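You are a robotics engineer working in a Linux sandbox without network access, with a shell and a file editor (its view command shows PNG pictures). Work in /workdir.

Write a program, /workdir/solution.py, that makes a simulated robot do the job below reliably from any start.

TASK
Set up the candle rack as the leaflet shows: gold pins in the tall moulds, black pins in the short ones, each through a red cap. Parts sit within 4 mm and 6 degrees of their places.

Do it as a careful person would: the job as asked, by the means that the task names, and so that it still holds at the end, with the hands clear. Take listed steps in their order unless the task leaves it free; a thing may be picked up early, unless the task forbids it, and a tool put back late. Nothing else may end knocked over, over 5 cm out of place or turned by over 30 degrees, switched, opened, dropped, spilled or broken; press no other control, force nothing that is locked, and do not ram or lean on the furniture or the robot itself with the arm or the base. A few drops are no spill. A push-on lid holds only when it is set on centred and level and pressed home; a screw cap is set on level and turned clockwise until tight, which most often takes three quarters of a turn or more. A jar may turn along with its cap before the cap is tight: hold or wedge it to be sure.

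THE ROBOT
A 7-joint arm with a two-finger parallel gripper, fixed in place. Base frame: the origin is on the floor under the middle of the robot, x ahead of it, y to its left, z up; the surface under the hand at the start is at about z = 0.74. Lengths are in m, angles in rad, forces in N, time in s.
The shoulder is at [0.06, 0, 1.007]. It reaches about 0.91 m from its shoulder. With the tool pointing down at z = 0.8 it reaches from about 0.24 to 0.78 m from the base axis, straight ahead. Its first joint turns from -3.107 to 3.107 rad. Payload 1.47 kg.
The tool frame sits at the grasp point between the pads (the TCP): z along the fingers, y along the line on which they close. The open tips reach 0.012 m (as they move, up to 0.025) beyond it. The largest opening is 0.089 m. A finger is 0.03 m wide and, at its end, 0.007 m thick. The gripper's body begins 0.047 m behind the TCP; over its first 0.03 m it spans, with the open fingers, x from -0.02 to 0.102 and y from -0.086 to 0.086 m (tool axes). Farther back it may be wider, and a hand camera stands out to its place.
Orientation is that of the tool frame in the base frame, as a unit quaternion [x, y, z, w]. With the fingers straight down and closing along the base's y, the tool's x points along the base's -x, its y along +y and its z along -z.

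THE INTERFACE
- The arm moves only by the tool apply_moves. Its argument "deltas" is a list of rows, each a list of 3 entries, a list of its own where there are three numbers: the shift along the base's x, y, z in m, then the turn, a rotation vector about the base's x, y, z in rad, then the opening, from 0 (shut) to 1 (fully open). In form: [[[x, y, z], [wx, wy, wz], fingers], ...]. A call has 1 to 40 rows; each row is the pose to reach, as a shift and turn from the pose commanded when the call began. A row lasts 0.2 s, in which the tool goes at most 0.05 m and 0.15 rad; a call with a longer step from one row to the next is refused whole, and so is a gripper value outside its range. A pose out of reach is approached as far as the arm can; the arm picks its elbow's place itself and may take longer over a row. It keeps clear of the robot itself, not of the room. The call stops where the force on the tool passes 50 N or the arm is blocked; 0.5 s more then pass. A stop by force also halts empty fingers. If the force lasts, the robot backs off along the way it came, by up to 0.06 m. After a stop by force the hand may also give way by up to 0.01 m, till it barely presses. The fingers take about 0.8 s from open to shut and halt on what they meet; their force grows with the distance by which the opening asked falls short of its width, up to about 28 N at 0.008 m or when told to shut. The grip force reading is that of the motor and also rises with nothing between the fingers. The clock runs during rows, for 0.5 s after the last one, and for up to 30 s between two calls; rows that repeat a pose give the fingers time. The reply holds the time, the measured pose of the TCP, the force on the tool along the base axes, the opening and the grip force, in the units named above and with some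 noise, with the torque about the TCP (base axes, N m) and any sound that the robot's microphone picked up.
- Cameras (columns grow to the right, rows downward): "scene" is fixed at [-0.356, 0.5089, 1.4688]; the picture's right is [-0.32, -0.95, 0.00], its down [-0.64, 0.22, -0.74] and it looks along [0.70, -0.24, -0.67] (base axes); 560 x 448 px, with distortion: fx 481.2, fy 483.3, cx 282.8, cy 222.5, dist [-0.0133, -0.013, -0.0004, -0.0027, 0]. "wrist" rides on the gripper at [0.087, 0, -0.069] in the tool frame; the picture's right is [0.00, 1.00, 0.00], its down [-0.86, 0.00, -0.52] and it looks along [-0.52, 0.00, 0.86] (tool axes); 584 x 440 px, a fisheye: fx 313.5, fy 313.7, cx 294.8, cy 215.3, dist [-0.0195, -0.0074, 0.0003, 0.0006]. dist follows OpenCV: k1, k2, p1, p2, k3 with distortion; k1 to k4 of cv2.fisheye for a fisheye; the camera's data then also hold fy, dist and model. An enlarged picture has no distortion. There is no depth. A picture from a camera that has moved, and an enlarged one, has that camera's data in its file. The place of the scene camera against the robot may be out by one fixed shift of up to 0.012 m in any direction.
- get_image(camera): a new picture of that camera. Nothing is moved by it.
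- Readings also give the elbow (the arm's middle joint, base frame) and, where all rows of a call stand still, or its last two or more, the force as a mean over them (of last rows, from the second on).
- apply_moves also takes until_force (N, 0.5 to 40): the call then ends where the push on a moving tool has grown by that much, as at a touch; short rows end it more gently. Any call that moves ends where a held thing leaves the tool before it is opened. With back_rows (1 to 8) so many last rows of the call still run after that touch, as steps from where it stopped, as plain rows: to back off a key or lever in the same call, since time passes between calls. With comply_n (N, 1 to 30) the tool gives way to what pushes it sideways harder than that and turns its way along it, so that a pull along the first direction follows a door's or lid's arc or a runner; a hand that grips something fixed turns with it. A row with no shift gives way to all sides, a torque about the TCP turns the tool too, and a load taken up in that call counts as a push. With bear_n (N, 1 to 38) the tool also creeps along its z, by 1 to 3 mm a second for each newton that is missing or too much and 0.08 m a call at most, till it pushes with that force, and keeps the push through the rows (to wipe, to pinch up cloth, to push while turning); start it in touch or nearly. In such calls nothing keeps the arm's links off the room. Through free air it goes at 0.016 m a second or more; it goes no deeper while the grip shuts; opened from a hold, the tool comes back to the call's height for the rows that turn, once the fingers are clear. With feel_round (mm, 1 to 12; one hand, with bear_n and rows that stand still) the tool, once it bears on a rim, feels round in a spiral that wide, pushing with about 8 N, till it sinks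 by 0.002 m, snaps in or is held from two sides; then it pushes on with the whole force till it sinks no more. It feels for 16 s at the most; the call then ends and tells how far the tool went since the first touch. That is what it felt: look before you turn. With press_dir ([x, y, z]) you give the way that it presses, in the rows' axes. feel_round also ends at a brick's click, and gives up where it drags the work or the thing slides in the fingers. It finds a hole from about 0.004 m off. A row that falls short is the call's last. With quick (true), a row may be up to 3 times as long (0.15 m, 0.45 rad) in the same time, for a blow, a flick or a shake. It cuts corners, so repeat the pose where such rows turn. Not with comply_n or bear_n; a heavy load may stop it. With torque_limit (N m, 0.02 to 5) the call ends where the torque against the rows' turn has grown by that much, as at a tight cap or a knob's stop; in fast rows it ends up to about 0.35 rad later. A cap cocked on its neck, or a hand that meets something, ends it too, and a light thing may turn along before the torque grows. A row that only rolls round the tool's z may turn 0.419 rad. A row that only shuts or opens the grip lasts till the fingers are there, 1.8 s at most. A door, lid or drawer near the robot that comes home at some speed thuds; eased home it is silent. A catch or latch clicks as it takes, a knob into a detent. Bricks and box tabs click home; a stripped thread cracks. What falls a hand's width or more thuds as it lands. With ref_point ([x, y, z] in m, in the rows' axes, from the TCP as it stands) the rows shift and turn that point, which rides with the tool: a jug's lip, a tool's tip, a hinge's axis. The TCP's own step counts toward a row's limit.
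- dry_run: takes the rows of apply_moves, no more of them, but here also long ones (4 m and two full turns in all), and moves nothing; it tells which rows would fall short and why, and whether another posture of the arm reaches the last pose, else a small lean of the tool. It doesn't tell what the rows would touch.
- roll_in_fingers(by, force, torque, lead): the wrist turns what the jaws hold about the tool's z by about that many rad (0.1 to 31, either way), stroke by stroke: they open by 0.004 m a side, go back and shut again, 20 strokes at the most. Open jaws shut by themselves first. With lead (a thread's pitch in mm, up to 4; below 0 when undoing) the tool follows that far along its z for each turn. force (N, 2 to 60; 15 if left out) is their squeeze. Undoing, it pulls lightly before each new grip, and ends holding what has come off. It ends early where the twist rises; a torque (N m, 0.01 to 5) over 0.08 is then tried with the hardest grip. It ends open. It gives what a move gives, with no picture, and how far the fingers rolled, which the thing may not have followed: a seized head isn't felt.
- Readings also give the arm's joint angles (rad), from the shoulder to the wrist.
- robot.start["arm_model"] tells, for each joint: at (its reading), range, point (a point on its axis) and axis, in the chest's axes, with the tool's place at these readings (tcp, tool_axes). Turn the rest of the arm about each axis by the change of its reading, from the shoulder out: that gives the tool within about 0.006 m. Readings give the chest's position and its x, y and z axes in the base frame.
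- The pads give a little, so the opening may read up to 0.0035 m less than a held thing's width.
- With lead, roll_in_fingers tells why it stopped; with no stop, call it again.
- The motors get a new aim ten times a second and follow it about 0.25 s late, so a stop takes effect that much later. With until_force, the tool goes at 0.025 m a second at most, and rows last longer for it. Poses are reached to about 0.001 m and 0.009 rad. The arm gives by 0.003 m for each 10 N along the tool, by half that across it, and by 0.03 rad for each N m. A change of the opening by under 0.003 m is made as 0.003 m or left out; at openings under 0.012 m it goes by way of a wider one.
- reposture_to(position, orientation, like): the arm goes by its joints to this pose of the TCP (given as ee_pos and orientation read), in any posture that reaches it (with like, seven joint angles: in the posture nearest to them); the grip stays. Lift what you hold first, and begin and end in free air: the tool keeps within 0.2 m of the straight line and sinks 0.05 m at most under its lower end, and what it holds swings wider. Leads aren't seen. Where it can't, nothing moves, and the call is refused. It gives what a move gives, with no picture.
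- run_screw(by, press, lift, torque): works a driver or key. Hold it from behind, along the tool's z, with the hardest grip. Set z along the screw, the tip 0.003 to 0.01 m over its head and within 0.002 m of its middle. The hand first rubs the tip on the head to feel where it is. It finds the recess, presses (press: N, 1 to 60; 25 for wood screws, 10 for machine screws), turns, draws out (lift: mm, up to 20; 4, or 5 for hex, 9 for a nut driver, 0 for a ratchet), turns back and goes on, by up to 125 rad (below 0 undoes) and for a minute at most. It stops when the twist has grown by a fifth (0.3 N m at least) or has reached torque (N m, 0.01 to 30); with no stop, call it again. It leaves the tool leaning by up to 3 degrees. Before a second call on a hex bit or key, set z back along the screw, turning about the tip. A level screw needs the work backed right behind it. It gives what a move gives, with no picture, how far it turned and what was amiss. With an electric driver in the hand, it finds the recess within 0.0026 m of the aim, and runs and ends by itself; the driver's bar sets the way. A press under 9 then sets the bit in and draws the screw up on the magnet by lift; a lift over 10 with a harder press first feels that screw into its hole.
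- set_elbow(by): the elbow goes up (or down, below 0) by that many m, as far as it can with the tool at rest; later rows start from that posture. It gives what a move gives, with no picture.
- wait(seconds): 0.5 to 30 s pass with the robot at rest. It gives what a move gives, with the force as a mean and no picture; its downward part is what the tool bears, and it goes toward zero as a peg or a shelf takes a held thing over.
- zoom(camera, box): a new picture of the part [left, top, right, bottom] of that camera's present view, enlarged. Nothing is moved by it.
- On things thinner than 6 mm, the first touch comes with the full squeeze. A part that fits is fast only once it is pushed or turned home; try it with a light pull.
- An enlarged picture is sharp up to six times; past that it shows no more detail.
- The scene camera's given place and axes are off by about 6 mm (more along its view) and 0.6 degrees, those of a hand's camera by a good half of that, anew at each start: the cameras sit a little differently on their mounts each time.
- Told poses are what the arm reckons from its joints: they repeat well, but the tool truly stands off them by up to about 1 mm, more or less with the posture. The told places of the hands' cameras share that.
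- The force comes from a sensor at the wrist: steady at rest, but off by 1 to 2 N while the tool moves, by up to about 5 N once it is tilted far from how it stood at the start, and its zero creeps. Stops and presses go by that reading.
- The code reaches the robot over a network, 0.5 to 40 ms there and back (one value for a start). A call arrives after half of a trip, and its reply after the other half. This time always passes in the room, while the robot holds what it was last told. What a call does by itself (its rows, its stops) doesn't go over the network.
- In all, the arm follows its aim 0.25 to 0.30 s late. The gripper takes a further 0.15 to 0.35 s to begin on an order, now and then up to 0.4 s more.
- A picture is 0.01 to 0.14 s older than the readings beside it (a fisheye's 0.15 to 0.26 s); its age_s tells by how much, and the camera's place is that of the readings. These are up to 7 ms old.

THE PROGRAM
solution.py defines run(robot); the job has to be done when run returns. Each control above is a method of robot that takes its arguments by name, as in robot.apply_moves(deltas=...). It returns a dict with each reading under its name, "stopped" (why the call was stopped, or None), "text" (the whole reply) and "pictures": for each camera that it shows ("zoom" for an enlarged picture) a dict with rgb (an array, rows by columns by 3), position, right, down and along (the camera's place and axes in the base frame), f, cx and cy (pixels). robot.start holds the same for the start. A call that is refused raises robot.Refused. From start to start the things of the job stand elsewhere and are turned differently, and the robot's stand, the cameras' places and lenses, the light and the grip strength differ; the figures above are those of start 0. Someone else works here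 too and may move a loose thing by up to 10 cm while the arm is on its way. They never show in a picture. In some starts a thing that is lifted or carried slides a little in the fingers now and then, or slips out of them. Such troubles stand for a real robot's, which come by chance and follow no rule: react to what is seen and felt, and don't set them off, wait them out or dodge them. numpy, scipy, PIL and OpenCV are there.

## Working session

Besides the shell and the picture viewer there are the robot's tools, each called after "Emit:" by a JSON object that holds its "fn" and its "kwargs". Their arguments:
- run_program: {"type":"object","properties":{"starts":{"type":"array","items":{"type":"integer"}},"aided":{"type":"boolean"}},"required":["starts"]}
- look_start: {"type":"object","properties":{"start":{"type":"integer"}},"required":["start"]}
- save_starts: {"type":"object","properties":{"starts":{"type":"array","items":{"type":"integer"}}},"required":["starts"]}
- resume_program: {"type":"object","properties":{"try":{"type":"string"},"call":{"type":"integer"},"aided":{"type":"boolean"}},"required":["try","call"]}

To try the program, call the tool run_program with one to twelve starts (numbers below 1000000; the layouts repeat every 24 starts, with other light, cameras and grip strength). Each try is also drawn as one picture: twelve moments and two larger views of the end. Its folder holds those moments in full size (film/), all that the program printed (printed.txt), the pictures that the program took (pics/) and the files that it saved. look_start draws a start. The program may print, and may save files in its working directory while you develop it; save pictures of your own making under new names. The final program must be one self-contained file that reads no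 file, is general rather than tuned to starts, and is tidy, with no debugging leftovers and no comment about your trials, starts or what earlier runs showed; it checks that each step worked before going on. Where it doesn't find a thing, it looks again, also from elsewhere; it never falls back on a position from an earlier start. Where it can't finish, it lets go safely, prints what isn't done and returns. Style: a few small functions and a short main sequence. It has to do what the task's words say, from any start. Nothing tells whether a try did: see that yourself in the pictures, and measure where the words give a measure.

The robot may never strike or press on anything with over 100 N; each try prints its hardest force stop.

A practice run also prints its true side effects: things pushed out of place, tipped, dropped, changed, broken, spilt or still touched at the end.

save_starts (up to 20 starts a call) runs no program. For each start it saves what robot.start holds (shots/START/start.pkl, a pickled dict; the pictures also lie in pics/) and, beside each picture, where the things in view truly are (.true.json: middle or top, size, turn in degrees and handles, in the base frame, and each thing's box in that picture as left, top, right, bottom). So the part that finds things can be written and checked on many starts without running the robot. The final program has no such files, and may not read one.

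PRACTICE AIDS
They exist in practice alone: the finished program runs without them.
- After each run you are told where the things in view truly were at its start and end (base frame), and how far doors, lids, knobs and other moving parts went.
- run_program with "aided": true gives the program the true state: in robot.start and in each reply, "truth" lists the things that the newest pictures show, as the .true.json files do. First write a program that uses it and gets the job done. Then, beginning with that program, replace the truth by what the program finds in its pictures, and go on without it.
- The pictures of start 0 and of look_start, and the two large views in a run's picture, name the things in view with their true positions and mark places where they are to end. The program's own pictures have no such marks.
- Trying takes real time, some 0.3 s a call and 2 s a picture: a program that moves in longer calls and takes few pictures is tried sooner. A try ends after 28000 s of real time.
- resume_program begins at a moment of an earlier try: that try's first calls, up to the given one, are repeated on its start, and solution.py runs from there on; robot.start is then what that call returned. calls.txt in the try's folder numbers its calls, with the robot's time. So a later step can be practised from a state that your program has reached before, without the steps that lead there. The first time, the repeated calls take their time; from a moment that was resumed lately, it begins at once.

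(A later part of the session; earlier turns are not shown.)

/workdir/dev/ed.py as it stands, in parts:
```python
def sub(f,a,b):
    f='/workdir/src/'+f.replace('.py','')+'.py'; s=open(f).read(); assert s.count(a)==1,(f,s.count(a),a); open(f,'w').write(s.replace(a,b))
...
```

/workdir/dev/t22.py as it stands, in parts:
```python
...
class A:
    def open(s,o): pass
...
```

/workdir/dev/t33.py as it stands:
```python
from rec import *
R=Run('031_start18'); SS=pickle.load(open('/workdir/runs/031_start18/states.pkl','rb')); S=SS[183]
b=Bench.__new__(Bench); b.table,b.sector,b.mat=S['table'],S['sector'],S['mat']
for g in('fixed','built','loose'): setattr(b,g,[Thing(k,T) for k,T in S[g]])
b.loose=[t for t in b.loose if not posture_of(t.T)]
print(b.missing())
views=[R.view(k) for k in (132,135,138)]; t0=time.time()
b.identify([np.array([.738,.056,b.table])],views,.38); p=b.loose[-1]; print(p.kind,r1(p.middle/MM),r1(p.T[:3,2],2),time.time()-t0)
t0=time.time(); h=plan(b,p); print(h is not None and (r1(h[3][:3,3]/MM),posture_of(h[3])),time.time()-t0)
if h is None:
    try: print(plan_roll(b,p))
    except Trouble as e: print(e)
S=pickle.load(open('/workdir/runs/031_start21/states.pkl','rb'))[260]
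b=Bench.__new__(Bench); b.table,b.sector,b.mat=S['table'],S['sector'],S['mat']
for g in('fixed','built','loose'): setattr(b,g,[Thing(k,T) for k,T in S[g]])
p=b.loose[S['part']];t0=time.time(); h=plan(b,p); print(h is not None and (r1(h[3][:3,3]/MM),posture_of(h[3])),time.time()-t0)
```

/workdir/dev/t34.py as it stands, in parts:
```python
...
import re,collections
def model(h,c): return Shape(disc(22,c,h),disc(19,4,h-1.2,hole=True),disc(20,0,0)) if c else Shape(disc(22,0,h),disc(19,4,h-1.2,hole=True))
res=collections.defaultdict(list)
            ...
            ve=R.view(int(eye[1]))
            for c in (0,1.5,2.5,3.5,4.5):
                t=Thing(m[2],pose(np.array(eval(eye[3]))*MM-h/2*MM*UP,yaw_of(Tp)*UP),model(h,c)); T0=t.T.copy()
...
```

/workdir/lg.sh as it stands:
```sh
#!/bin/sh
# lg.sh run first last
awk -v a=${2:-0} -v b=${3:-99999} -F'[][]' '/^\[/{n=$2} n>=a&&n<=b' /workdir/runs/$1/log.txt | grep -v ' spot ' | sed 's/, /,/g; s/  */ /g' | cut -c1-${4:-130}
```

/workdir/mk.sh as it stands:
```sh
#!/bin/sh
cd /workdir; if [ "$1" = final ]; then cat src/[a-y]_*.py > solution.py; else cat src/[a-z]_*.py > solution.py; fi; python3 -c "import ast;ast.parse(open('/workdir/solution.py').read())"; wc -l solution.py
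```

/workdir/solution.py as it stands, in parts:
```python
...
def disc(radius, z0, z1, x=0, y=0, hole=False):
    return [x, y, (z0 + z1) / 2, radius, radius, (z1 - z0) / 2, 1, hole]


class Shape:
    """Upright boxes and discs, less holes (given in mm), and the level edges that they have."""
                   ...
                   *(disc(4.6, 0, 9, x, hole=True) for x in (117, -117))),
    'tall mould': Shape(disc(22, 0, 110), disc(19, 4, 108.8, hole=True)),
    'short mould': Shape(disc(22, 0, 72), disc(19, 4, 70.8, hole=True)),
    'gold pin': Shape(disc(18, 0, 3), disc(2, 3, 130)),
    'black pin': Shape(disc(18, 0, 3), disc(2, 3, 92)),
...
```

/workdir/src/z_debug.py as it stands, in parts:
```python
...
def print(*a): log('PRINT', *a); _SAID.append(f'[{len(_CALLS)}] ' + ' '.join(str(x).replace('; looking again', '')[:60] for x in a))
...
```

```bash
cd /workdir; cp -r src old/src_033a; cp solution.py old/final_033a.py; cd dev; python3 - <<'E'
from ed import *
sub('a_geometry',"""    'tall mould': Shape(disc(22, 0, 110), disc(19, 4, 108.8, hole=True)),
    'short mould': Shape(disc(22, 0, 72), disc(19, 4, 70.8, hole=True)),
""","""    'tall mould': Shape(disc(20, 0, 0), disc(22, 2, 110), disc(19, 4, 108.8, hole=True)),
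    'short mould': Shape(disc(20, 0, 0), disc(22, 2, 72), disc(19, 4, 70.8, hole=True)),
""")
E
cd ..; cat dev/ed.py; ./mk.sh; grep -n "mould': Shape" solution.py; cat sum.sh; cat src/z_debug.py
```

```text
def sub(f,a,b):
    f='/workdir/src/'+f.replace('.py','')+'.py'; s=open(f).read(); assert s.count(a)==1,(f,s.count(a),a); open(f,'w').write(s.replace(a,b))
def between(f,a,b,new):
    f='/workdir/src/'+f.replace('.py','')+'.py'; s=open(f).read(); i=s.index(a); j=s.index(b,i) if b else len(s); open(f,'w').write(s[:i]+new+s[j:])
1400 solution.py
190:    'tall mould': Shape(disc(20, 0, 0), disc(22, 2, 110), disc(19, 4, 108.8, hole=True)),
191:    'short mould': Shape(disc(20, 0, 0), disc(22, 2, 72), disc(19, 4, 70.8, hole=True)),
#!/bin/sh
for d in /workdir/runs/$1_start*; do r=$(basename $d); echo "== $r"; /workdir/lg.sh $r 0 9999 120 | grep -E 'PRINT|ROOM|DROP|Traceback|surveyed.*(\(|missing \[.[a-z])' | grep -v 'PRINT dropped'; done


# ================================================================ DEVELOPMENT ONLY
import pickle as _pickle, sys as _sys, time as _time, traceback as _tb
_LOG, _CALLS, _DRAW, _STATES, _SAID = [], [], [], {}, []
_print = print
def _r(a, n=1): return np.round(np.asarray(a, float), n).tolist()
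def log(*a): _LOG.append(f'[{len(_CALLS)}] ' + ' '.join(str(x) for x in a))
def print(*a): log('PRINT', *a); _SAID.append(f'[{len(_CALLS)}] ' + ' '.join(str(x).replace('; looking again', '')[:60] for x in a))
class _Rec:
    def __init__(s, robot): s._r = robot; s.start = robot.start; s.Refused = robot.Refused; s._j = robot.start['joint angles']
    def __getattr__(s, name):
        def call(**kw):
            rep = getattr(s._r, name)(**kw)
            lean = dict(rep)
            if 'pictures' in rep: lean['pictures'] = {c: {k: v for k, v in p.items() if k != 'rgb'} for c, p in rep['pictures'].items()}
            _CALLS.append((name, kw, lean))
            if rep.get('stopped') and 'as was asked' not in rep['stopped']: log('STOP', rep['stopped'], rep.get('ee_pos'))
            if name in ('set_elbow', 'reposture_to'): log(' ' + name, _r(s._j, 2), '->', _r(rep['joint angles'], 2))
            s._j = rep.get('joint angles', s._j)
            return rep
        return call
def _d(T0, T): D = inverse(T0) @ T; return 'd %s %s' % (_r(D[:3, 3] / MM), _r(cv2.Rodrigues(D[:3, :3])[0].ravel() / DEG))
def _at(t): return 'at %s' % _r(t.middle / MM) + (' axis %s' % _r(t.T[:3, 2], 2) if t.T[2, 2] < .99 else '')
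_fit, _ALL = fit, []
def fit(thing, views, spread, others=(), **kw):
    T0 = thing.T.copy(); m = _fit(thing, views, spread, others, **kw)
    who = _sys._getframe(1).f_code.co_name
    if who == '<genexpr>': _ALL.append((thing, m, T0))
    elif who != 'spot_parts':
        log(' fit', who, thing.kind, 'q%.2f' % m.mean(), _d(T0, thing.T), _at(thing))
        if _DRAW: _DRAW[0](len(_CALLS), who, thing, views, others, m.mean())
    return m
_likeliest = likeliest
def likeliest(things, views, spread, others=(), **kw):
    _ALL.clear(); q, f = _likeliest(things, views, spread, others, **kw); who = _sys._getframe(1).f_code.co_name
    mine = [a for a in _ALL if a[0] is f][0]; merit = lambda a: (a[1] - .4).sum()
    rivals = [a for a in _ALL if a[0].kind != f.kind or a[0].T[:3, 2] @ f.T[:3, 2] < .9]
    rival = max(rivals, key=merit) if rivals else None
    log(' fit', 'L_' + who, f.kind, 'q%.2f' % q, 'm%d' % merit(mine), _d(mine[2], f.T), _at(f), ('rival %s m%d' % (rival[0].kind, merit(rival))) if rival else '')
    if _DRAW: _DRAW[0](len(_CALLS), 'L_' + who, f, views, others, q)
    return q, f
_cal = Bench.calibrate
def _cl(self):
    r = _cal(self)
    if not _DRAW: np.save('mount.npy', self.arm.mount)
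    return r
Bench.calibrate = _cl
_sv = Bench.survey
def _survey(self, views=None):
    log('SURVEY'); _sv(self, views); log(' surveyed; missing', self.missing(), [(t.kind, posture_of(t.T)) for t in self.loose if posture_of(t.T)])
Bench.survey = _survey
_strays = strays
def strays(*a): r = _strays(*a); log(' strays', [_r(p[:2] / MM, 0) for p in r]); return r
_lower = Arm.lower
def _lw(self, depth, force):
    T0 = self.T.copy(); hit = _lower(self, depth, force); c = _CALLS[-1][2]
    pt = self.grip[:3, 3] if self.held else np.zeros(3)
    log(' lower', _r(depth / MM), 'hit' if hit else 'free', 'moved', _r((apply(self.T, pt) - apply(T0, pt)) / MM), 'F', c['force'], 'w', c['width'])
    return hit
Arm.lower = _lw
_bring = Arm.bring
def _br(self, goal, point=(0, 0, 0), **kw):
    n = len(_CALLS); _bring(self, goal, point, **kw)
    log(' bring', len(_CALLS) - n, 'calls err', _r((apply(goal, point) - apply(self.T, point)) / MM, 2), _r(cv2.Rodrigues(goal[:3, :3] @ self.T[:3, :3].T)[0].ravel() / DEG))
Arm.bring = _br
_pick = pick
def _hand(T): return 'twist %d lean %d' % (twist_of(T) / DEG, np.arcsin(np.clip(-T[2, 0], -1, 1)) / -DEG)
def pick(bench, part, seat=None):
    log('PICK', part.kind, _at(part), 'r', _r(radius_of(part.middle), 3))
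    _STATES[len(_CALLS)] = dict(table=bench.table, sector=bench.sector, mat=bench.mat, part=bench.loose.index(part), seat=seat, **{k: [(t.kind, t.T) for t in getattr(bench, k)] for k in ('fixed', 'built', 'loose')})
    r = _pick(bench, part, seat); arm = bench.arm
    log(' held', _hand(arm.T), 'w', arm.width, '' if r is None else 'to %s posture %d %s' % (_r(r[:2, 3] / MM, 0), posture_of(r), _hand(r @ inverse(arm.grip)))); return r
_make_room = make_room
def make_room(bench, part):
    log('ROOM', part.kind, _at(part), 'r', _r(radius_of(part.middle), 3))
    _STATES[len(_CALLS)] = dict(table=bench.table, sector=bench.sector, mat=bench.mat, part=bench.loose.index(part), seat=None, **{k: [(t.kind, t.T) for t in getattr(bench, k)] for k in ('fixed', 'built', 'loose')})
    return _make_room(bench, part)
_spot_parts = spot_parts
def spot_parts(views, table, known, **kw):
    r = _spot_parts(views, table, known, **kw)
    log(' spot', len(views), ' '.join('%s(%d,%d)' % (p.kind[0] + p.kind[-1], *(p.T[:2, 3] / MM)) for p in r)); return r
_run = run
def run(robot):
    t = _time.time()
    try: _run(_Rec(robot))
    except Exception: log(_tb.format_exc()); _print(_tb.format_exc()[-700:])
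    _print(len(_SAID), 'said; last', _SAID[-1:], 'calls', len(_CALLS), 'real', round(_time.time() - t))
    if not _DRAW:
        open('log.txt', 'w').write('\n'.join(_LOG) + '\n')
        st = dict(robot.start); st['pictures'] = {c: {k: v for k, v in p.items() if k != 'rgb'} for c, p in st['pictures'].items()}
        _pickle.dump((st, _CALLS), open('calls.pkl', 'wb')); _pickle.dump(_STATES, open('states.pkl', 'wb'))
```

```bash
cd /workdir/dev; sed -e 's/disc(20,0,0)) if c/disc(20,0,c)) if c/' -e 's/for c in (0,1.5,2.5,3.5,4.5)/for c in (0,2,2.5)/' t34.py > t35.py; sed -e 's/for c in (0,1.5,2.5,3.5,4.5)/for c in (2,)/' t34.py > t36.py; (time python3 t35.py) & (python3 t36.py | sed 's/^/flat /'); wait
```

```text
flat ('short mould', 2) 36 median [0.94, -0.03, -0.03, 0.83, 0.08, 0.16] mad [0.02, 0.05, 0.05, 0.04, 0.3, 0.16]
flat ('tall mould', 2) 36 median [0.89, -0.04, -0.04, 0.75, -0.1, -0.04] mad [0.03, 0.04, 0.04, 0.04, 0.26, 0.18]
('short mould', 0) 36 median [0.91, -0.0, -0.02, 0.79, -0.75, 0.68] mad [0.01, 0.03, 0.03, 0.05, 0.3, 0.12]
('short mould', 2) 36 median [0.93, -0.03, -0.04, 0.82, 0.08, 0.16] mad [0.02, 0.05, 0.05, 0.04, 0.3, 0.16]
('short mould', 2.5) 36 median [0.94, 0.02, 0.01, 0.79, 0.28, -0.24] mad [0.02, 0.04, 0.04, 0.07, 0.27, 0.22]
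('tall mould', 0) 36 median [0.89, -0.0, -0.01, 0.77, -0.71, 0.39] mad [0.02, 0.03, 0.03, 0.05, 0.26, 0.12]
('tall mould', 2) 36 median [0.89, -0.04, -0.04, 0.75, -0.1, -0.04] mad [0.03, 0.04, 0.04, 0.04, 0.26, 0.18]
('tall mould', 2.5) 36 median [0.91, -0.02, -0.03, 0.75, -0.02, -0.08] mad [0.02, 0.04, 0.04, 0.04, 0.32, 0.2]
real	0m17.506s
user	0m16.131s
sys	0m1.131s
```

```bash
cd /workdir; sed -i 's/disc(20, 0, 0), /disc(20, 0, 2), /' src/a_geometry.py; ./mk.sh; grep -n "mould': Shape" solution.py; cd dev; python3 t33.py
```

```text
1400 solution.py
190:    'tall mould': Shape(disc(20, 0, 2), disc(22, 2, 110), disc(19, 4, 108.8, hole=True)),
191:    'short mould': Shape(disc(20, 0, 2), disc(22, 2, 72), disc(19, 4, 70.8, hole=True)),
['tall mould', 'short mould']
tall mould [741.3, 52.6, 761.3] [1.0, -0.05, 0.0] 10.667161464691162
False 9.00617790222168
(array([[-0.04681218, -0.99890371,  0.        ,  0.74221449],
       [-0.99890371,  0.04681218,  0.        ,  0.05257869],
       [ 0.        ,  0.        , -1.        ,  0.80672572],
       [ 0.        ,  0.        ,  0.        ,  1.        ]]), array([-0.00149799, -0.03196492,  0.        ]))
([448.4, 388.8, 761.6], 1) 1.517183542251587
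```

Emit:
{"fn": "run_program", "kwargs": {"starts": [120,121,122,123,124,125,126,127,128,129,130,131]}}

```text
start 120: the program ran to its end; ended at 931 s after 399 calls; force stops 0; side effects: none; picture: runs/033_start120/film.png
truly, at the start (base frame, m): candle rack middle [0.506, 0.293, 0.775], turned -45.0 degrees; hole plate middle [0.356, 0.171, 0.758], turned -31.0 degrees; tall candle mould middle [0.205, 0.489, 0.795], turned -135.0 degrees; long wick pin middle [0.663, 0.207, 0.805], turned -157.0 degrees; centring cap middle [0.114, 0.483, 0.746], turned -147.0 degrees; tall candle mould middle [0.65, 0.384, 0.795], turned -141.0 degrees; long wick pin middle [0.697, 0.322, 0.805], turned 81.0 degrees; centring cap middle [0.157, 0.637, 0.746], turned -41.0 degrees; tall candle mould middle [0.328, 0.486, 0.795], turned -162.0 degrees; long wick pin middle [0.668, -0.034, 0.805], turned -139.0 degrees; centring cap middle [0.244, 0.326, 0.746], turned -32.0 degrees; short candle mould middle [0.505, 0.492, 0.776], turned -160.0 degrees; short wick pin middle [0.531, 0.029, 0.786], turned -147.0 degrees; centring cap middle [0.585, -0.113, 0.746], turned 111.0 degrees; short candle mould middle [0.438, 0.529, 0.776], turned -65.0 degrees; short wick pin middle [0.494, -0.04, 0.786], turned -10.0 degrees
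truly, at the end (base frame, m): candle rack middle [0.506, 0.293, 0.775], turned -45.0 degrees; hole plate middle [0.506, 0.293, 0.799], turned -45.0 degrees; tall candle mould middle [0.481, 0.371, 0.82], turned -165.0 degrees; long wick pin middle [0.532, 0.32, 0.834], turned -141.0 degrees; centring cap middle [0.533, 0.32, 0.872], turned 108.0 degrees; tall candle mould middle [0.586, 0.268, 0.82], turned -156.0 degrees; long wick pin middle [0.586, 0.268, 0.834], turned 81.0 degrees; centring cap middle [0.48, 0.268, 0.834], turned -116.0 degrees; tall candle mould middle [0.532, 0.319, 0.82], turned 138.0 degrees; long wick pin middle [0.481, 0.372, 0.834], turned -95.0 degrees; centring cap middle [0.481, 0.371, 0.872], turned -92.0 degrees; short candle mould middle [0.534, 0.215, 0.801], turned -175.0 degrees; short wick pin middle [0.48, 0.268, 0.815], turned -117.0 degrees; centring cap middle [0.586, 0.268, 0.872], turned 111.0 degrees; short candle mould middle [0.479, 0.268, 0.801], turned -50.0 degrees; centring cap middle [0.533, 0.215, 0.834], turned -43.0 degrees
0 said; last [] calls 399 real 640

start 121: the program ran to its end; ended at 984 s after 410 calls; force stops 0; side effects: none; picture: runs/033_start121/film.png
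truly, at the start (base frame, m): candle rack middle [0.579, 0.32, 0.775], turned 140.0 degrees; hole plate middle [0.379, 0.171, 0.758], turned -44.0 degrees; tall candle mould middle [0.407, 0.458, 0.795], turned -113.0 degrees; long wick pin middle [0.506, 0.028, 0.805], turned 79.0 degrees; centring cap middle [0.042, 0.48, 0.746], turned -72.0 degrees; tall candle mould middle [0.397, 0.62, 0.795], turned -113.0 degrees; long wick pin middle [0.738, 0.015, 0.805], turned -103.0 degrees; centring cap middle [0.191, 0.418, 0.746], turned 125.0 degrees; tall candle mould middle [0.186, 0.574, 0.795], turned 98.0 degrees; long wick pin middle [0.757, 0.084, 0.805], turned 144.0 degrees; centring cap middle [0.134, 0.357, 0.746], turned -39.0 degrees; short candle mould middle [0.458, 0.54, 0.776], turned 29.0 degrees; short wick pin middle [0.516, 0.197, 0.786], turned -108.0 degrees; centring cap middle [0.63, -0.042, 0.746], turned -43.0 degrees; short candle mould middle [0.245, 0.632, 0.776], turned 83.0 degrees; short wick pin middle [0.817, -0.068, 0.786], turned 129.0 degrees
truly, at the end (base frame, m): candle rack middle [0.579, 0.32, 0.775], turned 140.0 degrees; hole plate middle [0.579, 0.32, 0.799], turned -40.0 degrees; tall candle mould middle [0.548, 0.397, 0.82], turned -138.0 degrees; long wick pin middle [0.548, 0.398, 0.834], turned 113.0 degrees; centring cap middle [0.604, 0.348, 0.872], turned -173.0 degrees; tall candle mould middle [0.659, 0.3, 0.82], turned -168.0 degrees; long wick pin middle [0.604, 0.349, 0.834], turned -69.0 degrees; centring cap middle [0.659, 0.3, 0.872], turned 46.0 degrees; tall candle mould middle [0.604, 0.348, 0.82], turned 28.0 degrees; long wick pin middle [0.66, 0.301, 0.834], turned 164.0 degrees; centring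 cap middle [0.548, 0.397, 0.872], turned -110.0 degrees; short candle mould middle [0.613, 0.245, 0.801], turned -12.0 degrees; short wick pin middle [0.556, 0.294, 0.815], turned -104.0 degrees; centring cap middle [0.555, 0.293, 0.834], turned -39.0 degrees; short candle mould middle [0.556, 0.293, 0.801], turned 42.0 degrees; short wick pin middle [0.613, 0.245, 0.815], turned 149.0 degrees
1 said; last ['[297] the cap is not where it was'] calls 410 real 696

start 122: the program ran to its end; ended at 977 s after 399 calls; force stops 0; side effects: none; picture: runs/033_start122/film.png
truly, at the start (base frame, m): candle rack middle [0.502, 0.353, 0.775], turned -46.0 degrees; hole plate middle [0.358, 0.231, 0.758], turned -52.0 degrees; tall candle mould middle [0.322, 0.664, 0.795], turned 7.0 degrees; long wick pin middle [0.623, 0.149, 0.805], turned 66.0 degrees; centring cap middle [0.206, 0.452, 0.746], turned -54.0 degrees; tall candle mould middle [0.345, 0.467, 0.795], turned -55.0 degrees; long wick pin middle [0.799, 0.159, 0.805], turned -21.0 degrees; centring cap middle [0.089, 0.669, 0.746], turned 58.0 degrees; tall candle mould middle [0.251, 0.389, 0.795], turned 150.0 degrees; long wick pin middle [0.824, 0.252, 0.805], turned -36.0 degrees; centring cap middle [0.137, 0.519, 0.746], turned 61.0 degrees; short candle mould middle [0.204, 0.577, 0.776], turned 124.0 degrees; short wick pin middle [0.594, 0.42, 0.786], turned -72.0 degrees; centring cap middle [0.803, 0.036, 0.746], turned 116.0 degrees; short candle mould middle [0.202, 0.694, 0.776], turned -163.0 degrees; short wick pin middle [0.727, 0.252, 0.786], turned 89.0 degrees
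truly, at the end (base frame, m): candle rack middle [0.502, 0.353, 0.775], turned -46.0 degrees; hole plate middle [0.501, 0.352, 0.799], turned 134.0 degrees; tall candle mould middle [0.579, 0.325, 0.82], turned -69.0 degrees; long wick pin middle [0.477, 0.432, 0.834], turned 94.0 degrees; centring cap middle [0.527, 0.379, 0.872], turned -145.0 degrees; tall candle mould middle [0.528, 0.379, 0.82], turned -116.0 degrees; long wick pin middle [0.528, 0.379, 0.834], turned 8.0 degrees; centring cap middle [0.475, 0.327, 0.834], turned -33.0 degrees; tall candle mould middle [0.477, 0.431, 0.82], turned 134.0 degrees; long wick pin middle [0.58, 0.326, 0.834], turned -22.0 degrees; centring cap middle [0.58, 0.325, 0.872], turned -30.0 degrees; short candle mould middle [0.422, 0.38, 0.801], turned 94.0 degrees; short wick pin middle [0.475, 0.327, 0.815], turned -75.0 degrees; centring cap middle [0.527, 0.274, 0.834], turned 115.0 degrees; short candle mould middle [0.526, 0.273, 0.801], turned 151.0 degrees; short wick pin middle [0.527, 0.274, 0.815], turned 103.0 degrees
0 said; last [] calls 399 real 672

start 123: the program ran to its end; ended at 949 s after 389 calls; force stops 0; side effects: none; picture: runs/033_start123/film.png
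truly, at the start (base frame, m): candle rack middle [0.471, 0.018, 0.775], turned -99.0 degrees; hole plate middle [0.279, 0.072, 0.758], turned -85.0 degrees; tall candle mould middle [0.636, 0.29, 0.795], turned -172.0 degrees; long wick pin middle [0.463, -0.213, 0.805], turned 51.0 degrees; centring cap middle [0.282, 0.46, 0.746], turned 168.0 degrees; tall candle mould middle [0.535, 0.343, 0.795], turned 157.0 degrees; long wick pin middle [0.359, -0.259, 0.805], turned 143.0 degrees; centring cap middle [0.498, 0.248, 0.746], turned -94.0 degrees; tall candle mould middle [0.463, 0.469, 0.795], turned 112.0 degrees; long wick pin middle [0.555, -0.289, 0.805], turned 151.0 degrees; centring cap middle [0.37, 0.529, 0.746], turned -138.0 degrees; short candle mould middle [0.3, 0.357, 0.776], turned 148.0 degrees; short wick pin middle [0.583, -0.368, 0.786], turned -66.0 degrees; centring cap middle [0.254, -0.269, 0.746], turned -146.0 degrees; short candle mould middle [0.271, 0.538, 0.776], turned 25.0 degrees; short wick pin middle [0.275, -0.146, 0.786], turned -168.0 degrees
truly, at the end (base frame, m): candle rack middle [0.471, 0.018, 0.775], turned -99.0 degrees; hole plate middle [0.472, 0.019, 0.799], turned -99.0 degrees; tall candle mould middle [0.497, -0.059, 0.82], turned -166.0 degrees; long wick pin middle [0.51, 0.013, 0.834], turned 87.0 degrees; centring cap middle [0.437, 0.025, 0.834], turned 144.0 degrees; tall candle mould middle [0.52, 0.087, 0.82], turned 133.0 degrees; long wick pin middle [0.521, 0.087, 0.834], turned -167.0 degrees; centring cap middle [0.448, 0.098, 0.834], turned -103.0 degrees; tall candle mould middle [0.51, 0.013, 0.82], turned 103.0 degrees; long wick pin middle [0.497, -0.06, 0.834], turned 173.0 degrees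; centring cap middle [0.426, -0.048, 0.834], turned 108.0 degrees; short candle mould middle [0.436, 0.025, 0.801], turned 93.0 degrees; short wick pin middle [0.426, -0.048, 0.815], turned -45.0 degrees; centring cap middle [0.521, 0.087, 0.872], turned -44.0 degrees; short candle mould middle [0.425, -0.049, 0.801], turned -59.0 degrees; short wick pin middle [0.449, 0.098, 0.815], turned -117.0 degrees
0 said; last [] calls 389 real 663

start 124: the program ran to its end; ended at 952 s after 385 calls; force stops 0; side effects: none; picture: runs/033_start124/film.png
truly, at the start (base frame, m): candle rack middle [0.56, 0.045, 0.775], turned -93.0 degrees; hole plate middle [0.379, 0.075, 0.758], turned -92.0 degrees; tall candle mould middle [0.67, 0.271, 0.795], turned 25.0 degrees; long wick pin middle [0.687, -0.349, 0.805], turned 34.0 degrees; centring cap middle [0.362, 0.282, 0.746], turned 139.0 degrees; tall candle mould middle [0.694, 0.154, 0.795], turned 105.0 degrees; long wick pin middle [0.5, -0.234, 0.805], turned -55.0 degrees; centring cap middle [0.463, 0.249, 0.746], turned -179.0 degrees; tall candle mould middle [0.344, 0.526, 0.795], turned 142.0 degrees; long wick pin middle [0.331, -0.111, 0.805], turned -65.0 degrees; centring cap middle [0.374, 0.386, 0.746], turned 75.0 degrees; short candle mould middle [0.584, 0.256, 0.776], turned 136.0 degrees; short wick pin middle [0.704, -0.195, 0.786], turned 158.0 degrees; centring cap middle [0.326, -0.199, 0.746], turned 4.0 degrees; short candle mould middle [0.525, 0.436, 0.776], turned 154.0 degrees; short wick pin middle [0.6, -0.17, 0.786], turned -165.0 degrees
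truly, at the end (base frame, m): candle rack middle [0.56, 0.045, 0.775], turned -93.0 degrees; hole plate middle [0.561, 0.045, 0.799], turned -94.0 degrees; tall candle mould middle [0.593, -0.031, 0.82], turned 36.0 degrees; long wick pin middle [0.593, -0.031, 0.834], turned 60.0 degrees; centring cap middle [0.593, -0.031, 0.872], turned 151.0 degrees; tall candle mould middle [0.597, 0.043, 0.82], turned 131.0 degrees; long wick pin middle [0.597, 0.043, 0.834], turned -14.0 degrees; centring cap middle [0.524, 0.048, 0.834], turned 163.0 degrees; tall candle mould middle [0.603, 0.117, 0.82], turned 93.0 degrees; long wick pin middle [0.603, 0.117, 0.834], turned -39.0 degrees; centring cap middle [0.52, -0.026, 0.834], turned -18.0 degrees; short candle mould middle [0.528, 0.122, 0.801], turned 117.0 degrees; short wick pin middle [0.52, -0.026, 0.815], turned 170.0 degrees; centring cap middle [0.603, 0.117, 0.872], turned 75.0 degrees; short candle mould middle [0.525, 0.048, 0.801], turned 120.0 degrees; short wick pin middle [0.525, 0.048, 0.815], turned -139.0 degrees
0 said; last [] calls 385 real 659

start 125: the program ran to its end; ended at 1005 s after 398 calls; force stops 0; side effects: none; picture: runs/033_start125/film.png
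truly, at the start (base frame, m): candle rack middle [0.555, -0.221, 0.775], turned -119.0 degrees; hole plate middle [0.333, -0.208, 0.758], turned -92.0 degrees; tall candle mould middle [0.42, -0.025, 0.795], turned -163.0 degrees; long wick pin middle [0.39, -0.494, 0.805], turned -54.0 degrees; centring cap middle [0.612, 0.016, 0.746], turned 156.0 degrees; tall candle mould middle [0.451, 0.199, 0.795], turned 16.0 degrees; long wick pin middle [0.379, -0.408, 0.805], turned 32.0 degrees; centring cap middle [0.519, 0.029, 0.746], turned -19.0 degrees; tall candle mould middle [0.587, 0.193, 0.795], turned -71.0 degrees; long wick pin middle [0.544, -0.556, 0.805], turned -128.0 degrees; centring cap middle [0.293, 0.186, 0.746], turned 25.0 degrees; short candle mould middle [0.304, 0.045, 0.776], turned 139.0 degrees; short wick pin middle [0.365, -0.612, 0.786], turned 123.0 degrees; centring cap middle [0.444, -0.678, 0.746], turned 113.0 degrees; short candle mould middle [0.652, 0.105, 0.776], turned 64.0 degrees; short wick pin middle [0.633, -0.425, 0.786], turned -60.0 degrees
truly, at the end (base frame, m): candle rack middle [0.555, -0.221, 0.775], turned -119.0 degrees; hole plate middle [0.556, -0.221, 0.799], turned 61.0 degrees; tall candle mould middle [0.624, -0.174, 0.82], turned -177.0 degrees; long wick pin middle [0.589, -0.239, 0.834], turned -23.0 degrees; centring cap middle [0.561, -0.139, 0.834], turned 157.0 degrees; tall candle mould middle [0.588, -0.239, 0.82], turned 3.0 degrees; long wick pin middle [0.624, -0.174, 0.834], turned 64.0 degrees; centring cap middle [0.589, -0.239, 0.872], turned 13.0 degrees; tall candle mould middle [0.553, -0.305, 0.82], turned -160.0 degrees; long wick pin middle [0.553, -0.305, 0.834], turned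 -112.0 degrees; centring cap middle [0.623, -0.174, 0.872], turned -4.0 degrees; short candle mould middle [0.56, -0.139, 0.801], turned 110.0 degrees; short wick pin middle [0.561, -0.139, 0.815], turned 170.0 degrees; centring cap middle [0.489, -0.268, 0.834], turned 99.0 degrees; short candle mould middle [0.488, -0.269, 0.801], turned 21.0 degrees; short wick pin middle [0.524, -0.204, 0.815], turned -59.0 degrees
0 said; last [] calls 398 real 682

start 126: the program ran to its end; ended at 1107 s after 455 calls; force stops 0; side effects: none; picture: runs/033_start126/film.png
truly, at the start (base frame, m): candle rack middle [0.51, 0.018, 0.775], turned -90.0 degrees; hole plate middle [0.311, 0.005, 0.758], turned -90.0 degrees; tall candle mould middle [0.641, 0.146, 0.795], turned 80.0 degrees; long wick pin middle [0.559, -0.164, 0.805], turned 159.0 degrees; centring cap middle [0.454, 0.506, 0.746], turned 173.0 degrees; tall candle mould middle [0.464, 0.342, 0.795], turned -114.0 degrees; long wick pin middle [0.631, -0.064, 0.805], turned -72.0 degrees; centring cap middle [0.404, 0.208, 0.746], turned -86.0 degrees; tall candle mould middle [0.539, 0.46, 0.795], turned 11.0 degrees; long wick pin middle [0.4, -0.406, 0.805], turned 171.0 degrees; centring cap middle [0.312, 0.187, 0.746], turned -175.0 degrees; short candle mould middle [0.325, 0.283, 0.776], turned 69.0 degrees; short wick pin middle [0.522, -0.349, 0.786], turned -129.0 degrees; centring cap middle [0.398, -0.314, 0.746], turned -176.0 degrees; short candle mould middle [0.555, 0.359, 0.776], turned 76.0 degrees; short wick pin middle [0.337, -0.208, 0.786], turned 124.0 degrees
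truly, at the end (base frame, m): candle rack middle [0.51, 0.018, 0.775], turned -90.0 degrees; hole plate middle [0.51, 0.018, 0.799], turned -90.0 degrees; tall candle mould middle [0.547, 0.018, 0.82], turned 105.0 degrees; long wick pin middle [0.548, 0.092, 0.834], turned -171.0 degrees; centring cap middle [0.473, 0.018, 0.834], turned 173.0 degrees; tall candle mould middle [0.548, 0.092, 0.82], turned -144.0 degrees; long wick pin middle [0.547, -0.057, 0.834], turned -73.0 degrees; centring cap middle [0.546, 0.017, 0.872], turned -86.0 degrees; tall candle mould middle [0.547, -0.057, 0.82], turned -79.0 degrees; long wick pin middle [0.547, 0.017, 0.834], turned -144.0 degrees; centring cap middle [0.548, 0.092, 0.872], turned -160.0 degrees; short candle mould middle [0.475, 0.093, 0.801], turned 39.0 degrees; short wick pin middle [0.474, -0.057, 0.815], turned -99.0 degrees; centring cap middle [0.475, 0.092, 0.834], turned -116.0 degrees; short candle mould middle [0.474, -0.057, 0.801], turned 46.0 degrees; short wick pin middle [0.475, 0.092, 0.815], turned 169.0 degrees
2 said; last ['[289] the black pin slipped out of the fingers'] calls 455 real 770

start 127: the program ran to its end; ended at 953 s after 392 calls; force stops 0; side effects: none; picture: runs/033_start127/film.png
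truly, at the start (base frame, m): candle rack middle [0.581, 0.012, 0.775], turned 88.0 degrees; hole plate middle [0.381, -0.04, 0.758], turned -90.0 degrees; tall candle mould middle [0.497, 0.187, 0.795], turned -74.0 degrees; long wick pin middle [0.588, -0.447, 0.805], turned -19.0 degrees; centring cap middle [0.402, 0.237, 0.746], turned -122.0 degrees; tall candle mould middle [0.401, 0.146, 0.795], turned -167.0 degrees; long wick pin middle [0.411, -0.227, 0.805], turned -37.0 degrees; centring cap middle [0.541, 0.266, 0.746], turned 101.0 degrees; tall candle mould middle [0.613, 0.199, 0.795], turned -13.0 degrees; long wick pin middle [0.701, -0.155, 0.805], turned -28.0 degrees; centring cap middle [0.414, 0.34, 0.746], turned 175.0 degrees; short candle mould middle [0.608, 0.347, 0.776], turned 33.0 degrees; short wick pin middle [0.405, -0.526, 0.786], turned -133.0 degrees; centring cap middle [0.304, -0.236, 0.746], turned 129.0 degrees; short candle mould middle [0.515, 0.376, 0.776], turned 33.0 degrees; short wick pin middle [0.4, -0.308, 0.786], turned 55.0 degrees
truly, at the end (base frame, m): candle rack middle [0.581, 0.012, 0.775], turned 88.0 degrees; hole plate middle [0.582, 0.011, 0.799], turned 88.0 degrees; tall candle mould middle [0.619, 0.009, 0.82], turned -61.0 degrees; long wick pin middle [0.617, -0.065, 0.834], turned 24.0 degrees; centring cap middle [0.619, 0.009, 0.872], turned -94.0 degrees; tall candle mould middle [0.623, 0.083, 0.82], turned 176.0 degrees; long wick pin middle [0.623, 0.083, 0.834], turned 7.0 degrees; centring cap middle [0.545, 0.012, 0.834], turned 114.0 degrees; tall candle mould middle [0.616, -0.064, 0.82], turned -75.0 degrees; long wick pin middle [0.619, 0.009, 0.834], turned -15.0 degrees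; centring cap middle [0.616, -0.064, 0.872], turned 68.0 degrees; short candle mould middle [0.545, 0.013, 0.801], turned 1.0 degrees; short wick pin middle [0.543, -0.061, 0.815], turned -76.0 degrees; centring cap middle [0.623, 0.083, 0.872], turned -143.0 degrees; short candle mould middle [0.548, 0.086, 0.801], turned 1.0 degrees; short wick pin middle [0.548, 0.086, 0.815], turned 113.0 degrees
0 said; last [] calls 392 real 671

start 128: the program ran to its end; ended at 982 s after 405 calls; force stops 0; side effects: none; picture: runs/033_start128/film.png
truly, at the start (base frame, m): candle rack middle [0.506, 0.293, 0.775], turned -45.0 degrees; hole plate middle [0.429, 0.144, 0.758], turned -44.0 degrees; tall candle mould middle [0.267, 0.402, 0.795], turned 145.0 degrees; long wick pin middle [0.618, 0.129, 0.805], turned -55.0 degrees; centring cap middle [0.176, 0.65, 0.746], turned 11.0 degrees; tall candle mould middle [0.383, 0.563, 0.795], turned 82.0 degrees; long wick pin middle [0.754, 0.177, 0.805], turned 90.0 degrees; centring cap middle [0.127, 0.369, 0.746], turned -134.0 degrees; tall candle mould middle [0.237, 0.31, 0.795], turned 79.0 degrees; long wick pin middle [0.739, -0.002, 0.805], turned -30.0 degrees; centring cap middle [0.106, 0.483, 0.746], turned 127.0 degrees; short candle mould middle [0.351, 0.388, 0.776], turned 130.0 degrees; short wick pin middle [0.714, -0.089, 0.786], turned 132.0 degrees; centring cap middle [0.577, 0.41, 0.746], turned 49.0 degrees; short candle mould middle [-0.004, 0.42, 0.776], turned -69.0 degrees; short wick pin middle [0.579, -0.102, 0.786], turned 93.0 degrees
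truly, at the end (base frame, m): candle rack middle [0.506, 0.293, 0.775], turned -45.0 degrees; hole plate middle [0.507, 0.293, 0.799], turned -45.0 degrees; tall candle mould middle [0.533, 0.319, 0.82], turned 85.0 degrees; long wick pin middle [0.482, 0.372, 0.834], turned -26.0 degrees; centring cap middle [0.534, 0.215, 0.834], turned -64.0 degrees; tall candle mould middle [0.586, 0.267, 0.82], turned 22.0 degrees; long wick pin middle [0.586, 0.266, 0.834], turned 105.0 degrees; centring cap middle [0.481, 0.372, 0.872], turned 151.0 degrees; tall candle mould middle [0.481, 0.372, 0.82], turned 64.0 degrees; long wick pin middle [0.534, 0.319, 0.834], turned 0.0 degrees; centring cap middle [0.533, 0.319, 0.872], turned 22.0 degrees; short candle mould middle [0.481, 0.268, 0.801], turned 60.0 degrees; short wick pin middle [0.482, 0.268, 0.815], turned 177.0 degrees; centring cap middle [0.481, 0.268, 0.834], turned 5.0 degrees; short candle mould middle [0.429, 0.32, 0.801], turned -125.0 degrees; short wick pin middle [0.429, 0.321, 0.815], turned 152.0 degrees
0 said; last [] calls 405 real 684

start 129: the program ran to its end; ended at 964 s after 392 calls; force stops 0; side effects: none; picture: runs/033_start129/film.png
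truly, at the start (base frame, m): candle rack middle [0.456, -0.139, 0.775], turned -92.0 degrees; hole plate middle [0.279, -0.086, 0.758], turned -94.0 degrees; tall candle mould middle [0.606, 0.134, 0.795], turned 118.0 degrees; long wick pin middle [0.214, -0.378, 0.805], turned 16.0 degrees; centring cap middle [0.386, 0.117, 0.746], turned 160.0 degrees; tall candle mould middle [0.474, 0.165, 0.795], turned 46.0 degrees; long wick pin middle [0.435, -0.546, 0.805], turned 5.0 degrees; centring cap middle [0.361, 0.343, 0.746], turned -174.0 degrees; tall candle mould middle [0.526, 0.247, 0.795], turned -27.0 degrees; long wick pin middle [0.43, -0.377, 0.805], turned 3.0 degrees; centring cap middle [0.257, 0.23, 0.746], turned 39.0 degrees; short candle mould middle [0.224, 0.347, 0.776], turned -65.0 degrees; short wick pin middle [0.448, -0.432, 0.786], turned -96.0 degrees; centring cap middle [0.323, -0.322, 0.746], turned -141.0 degrees; short candle mould middle [0.501, 0.077, 0.776], turned 55.0 degrees; short wick pin middle [0.26, -0.62, 0.786], turned 164.0 degrees
truly, at the end (base frame, m): candle rack middle [0.456, -0.139, 0.775], turned -92.0 degrees; hole plate middle [0.456, -0.139, 0.799], turned -93.0 degrees; tall candle mould middle [0.49, -0.216, 0.82], turned 55.0 degrees; long wick pin middle [0.497, -0.067, 0.834], turned 89.0 degrees; centring cap middle [0.494, -0.141, 0.872], turned 82.0 degrees; tall candle mould middle [0.496, -0.067, 0.82], turned 29.0 degrees; long wick pin middle [0.49, -0.216, 0.834], turned 32.0 degrees; centring cap middle [0.424, -0.064, 0.834], turned 108.0 degrees; tall candle mould middle [0.493, -0.141, 0.82], turned -105.0 degrees; long wick pin middle [0.494, -0.141, 0.834], turned 31.0 degrees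; centring cap middle [0.496, -0.067, 0.872], turned -54.0 degrees; short candle mould middle [0.419, -0.138, 0.801], turned -142.0 degrees; short wick pin middle [0.424, -0.064, 0.815], turned -53.0 degrees; centring cap middle [0.49, -0.216, 0.872], turned -129.0 degrees; short candle mould middle [0.416, -0.212, 0.801], turned 7.0 degrees; short wick pin middle [0.417, -0.213, 0.815], turned -153.0 degrees
0 said; last [] calls 392 real 661

start 130: the program ran to its end; ended at 1288 s after 520 calls; force stops 0; side effects: none; picture: runs/033_start130/film.png
truly, at the start (base frame, m): candle rack middle [0.515, 0.334, 0.775], turned -46.0 degrees; hole plate middle [0.383, 0.194, 0.758], turned -36.0 degrees; tall candle mould middle [0.11, 0.329, 0.795], turned 179.0 degrees; long wick pin middle [0.701, 0.208, 0.805], turned 0.0 degrees; centring cap middle [0.255, 0.5, 0.746], turned 85.0 degrees; tall candle mould middle [0.021, 0.442, 0.795], turned -176.0 degrees; long wick pin middle [0.581, 0.109, 0.805], turned 10.0 degrees; centring cap middle [0.352, 0.465, 0.746], turned 36.0 degrees; tall candle mould middle [0.182, 0.374, 0.795], turned 117.0 degrees; long wick pin middle [0.707, -0.019, 0.805], turned 156.0 degrees; centring cap middle [0.209, 0.6, 0.746], turned 104.0 degrees; short candle mould middle [0.2, 0.27, 0.776], turned -56.0 degrees; short wick pin middle [0.673, -0.106, 0.786], turned -44.0 degrees; centring cap middle [0.742, -0.138, 0.746], turned -33.0 degrees; short candle mould middle [0.297, 0.374, 0.776], turned 124.0 degrees; short wick pin middle [0.839, -0.022, 0.786], turned -112.0 degrees
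truly, at the end (base frame, m): candle rack middle [0.515, 0.334, 0.775], turned -46.0 degrees; hole plate middle [0.516, 0.334, 0.799], turned -46.0 degrees; tall candle mould middle [0.491, 0.413, 0.82], turned 147.0 degrees; long wick pin middle [0.595, 0.306, 0.834], turned 61.0 degrees; centring cap middle [0.491, 0.412, 0.872], turned 16.0 degrees; tall candle mould middle [0.594, 0.306, 0.82], turned 97.0 degrees; long wick pin middle [0.49, 0.412, 0.834], turned 35.0 degrees; centring cap middle [0.544, 0.359, 0.872], turned -55.0 degrees; tall candle mould middle [0.544, 0.359, 0.82], turned 40.0 degrees; long wick pin middle [0.544, 0.36, 0.834], turned -160.0 degrees; centring cap middle [0.594, 0.306, 0.872], turned 13.0 degrees; short candle mould middle [0.439, 0.363, 0.801], turned -77.0 degrees; short wick pin middle [0.489, 0.309, 0.815], turned -4.0 degrees; centring cap middle [0.49, 0.309, 0.834], turned -19.0 degrees; short candle mould middle [0.489, 0.309, 0.801], turned 92.0 degrees; short wick pin middle [0.541, 0.254, 0.815], turned -83.0 degrees
3 said; last ['[376] the cap slipped out of the fingers'] calls 520 real 860

start 131: the program ran to its end; ended at 992 s after 402 calls; force stops 0; side effects: none; picture: runs/033_start131/film.png
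truly, at the start (base frame, m): candle rack middle [0.503, 0.361, 0.775], turned -62.0 degrees; hole plate middle [0.317, 0.238, 0.758], turned -47.0 degrees; tall candle mould middle [0.385, 0.552, 0.795], turned -134.0 degrees; long wick pin middle [0.612, -0.044, 0.805], turned -52.0 degrees; centring cap middle [0.295, 0.462, 0.746], turned 95.0 degrees; tall candle mould middle [0.242, 0.404, 0.795], turned 39.0 degrees; long wick pin middle [0.683, 0.025, 0.805], turned -127.0 degrees; centring cap middle [-0.012, 0.551, 0.746], turned 131.0 degrees; tall candle mould middle [0.107, 0.413, 0.795], turned 166.0 degrees; long wick pin middle [0.705, 0.105, 0.805], turned -122.0 degrees; centring cap middle [0.268, 0.623, 0.746], turned -79.0 degrees; short candle mould middle [0.218, 0.523, 0.776], turned -42.0 degrees; short wick pin middle [0.5, -0.028, 0.786], turned -180.0 degrees; centring cap middle [0.721, -0.047, 0.746], turned 145.0 degrees; short candle mould middle [0.145, 0.343, 0.776], turned 168.0 degrees; short wick pin middle [0.518, 0.125, 0.786], turned 119.0 degrees
truly, at the end (base frame, m): candle rack middle [0.503, 0.361, 0.775], turned -62.0 degrees; hole plate middle [0.504, 0.36, 0.799], turned 118.0 degrees; tall candle mould middle [0.572, 0.313, 0.82], turned -120.0 degrees; long wick pin middle [0.501, 0.443, 0.834], turned -8.0 degrees; centring cap middle [0.501, 0.443, 0.872], turned 109.0 degrees; tall candle mould middle [0.536, 0.378, 0.82], turned 52.0 degrees; long wick pin middle [0.536, 0.379, 0.834], turned -84.0 degrees; centring cap middle [0.572, 0.314, 0.872], turned 16.0 degrees; tall candle mould middle [0.501, 0.443, 0.82], turned 120.0 degrees; long wick pin middle [0.572, 0.314, 0.834], turned -110.0 degrees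; centring cap middle [0.472, 0.343, 0.834], turned -81.0 degrees; short candle mould middle [0.472, 0.343, 0.801], turned -80.0 degrees; short wick pin middle [0.437, 0.408, 0.815], turned -136.0 degrees; centring cap middle [0.506, 0.279, 0.834], turned 129.0 degrees; short candle mould middle [0.437, 0.408, 0.801], turned 137.0 degrees; short wick pin middle [0.472, 0.343, 0.815], turned 148.0 degrees
1 said; last ['[288] the cap is not where it was'] calls 402 real 704
```

```bash
cd /workdir; ./sum.sh 033; cat dev/ends.py; python3 dev/ends.py 033
```

```text
== 033_start120
== 033_start121
[297] PRINT the cap is not where it was
== 033_start122
== 033_start123
== 033_start124
== 033_start125
== 033_start126
[83] PRINT the tall mould slipped out of the fingers
[289] PRINT the black pin slipped out of the fingers
== 033_start127
== 033_start128
== 033_start129
== 033_start130
[216] PRINT the gold pin slipped out of the fingers
[246] surveyed; missing [] [('gold pin',1)]
[258] PRINT the gold pin slipped out of the fingers
[376] PRINT the cap slipped out of the fingers
== 033_start131
[288] PRINT the cap is not where it was
import sys,glob,cv2,numpy as np
run=sys.argv[1]
ds=sorted(glob.glob(f'/workdir/runs/{run}_start*'),key=lambda d:int(d.split('start')[-1]))
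ims=[]
for d in ds:
    f=sorted(glob.glob(d+'/pics/*.png'),key=lambda f:int(f.split('/')[-1].split('_')[0]))
    im=cv2.imread(sorted(glob.glob(d+'/film/*.png'))[-1])
    b,g,r=[im[...,k].astype(int) for k in range(3)]
    red=np.uint8((r>1.9*g)&(r>1.9*b)&(r>90))
    dens=cv2.GaussianBlur(red.astype(np.float32),(0,0),18)
    y,x=np.unravel_index(dens.argmax(),dens.shape)
    h=60; x=int(np.clip(x,h,im.shape[1]-h)); y=int(np.clip(y+10,h,im.shape[0]-h))
    c=cv2.resize(im[y-h:y+h,x-h:x+h],(360,360),interpolation=cv2.INTER_CUBIC)
    cv2.putText(c,d.split('start')[-1],(6,24),0,0.8,(0,255,255),2); ims.append(c)
while len(ims)%4: ims.append(np.zeros_like(ims[0]))
cv2.imwrite('/workdir/m.png',np.vstack([np.hstack(ims[k:k+4]) for k in range(0,len(ims),4)]))
```

```bash
cd /workdir; python3 - <<'E'
import glob,re,collections
for run in ('032','033'):
    c=collections.defaultdict(list)
    for f in sorted(glob.glob(f'runs/{run}_start*/log.txt')):
        kind=None;n=0;held=False
        for l in open(f):
            m=re.match(r'\[\d+\] PICK (.*?) at',l)
            if m:
                if kind and n: c[kind].append(n)
                kind=m[1];n=0;held=False
            elif ' held ' in l: held=True
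            elif ' lower ' in l and held: n+=1
        if kind and n: c[kind].append(n)
    print(run,{k:dict(sorted(collections.Counter(v).items())) for k,v in c.items()})
E
```

```text
032 {'plate': {1: 12}, 'tall mould': {1: 37}, 'short mould': {1: 24, 2: 1, 3: 12}, 'gold pin': {1: 40, 9: 1}, 'black pin': {1: 37}, 'cap': {1: 73}}
033 {'plate': {1: 12}, 'tall mould': {1: 36}, 'short mould': {1: 36}, 'gold pin': {1: 37}, 'black pin': {1: 39}, 'cap': {1: 74}}
```

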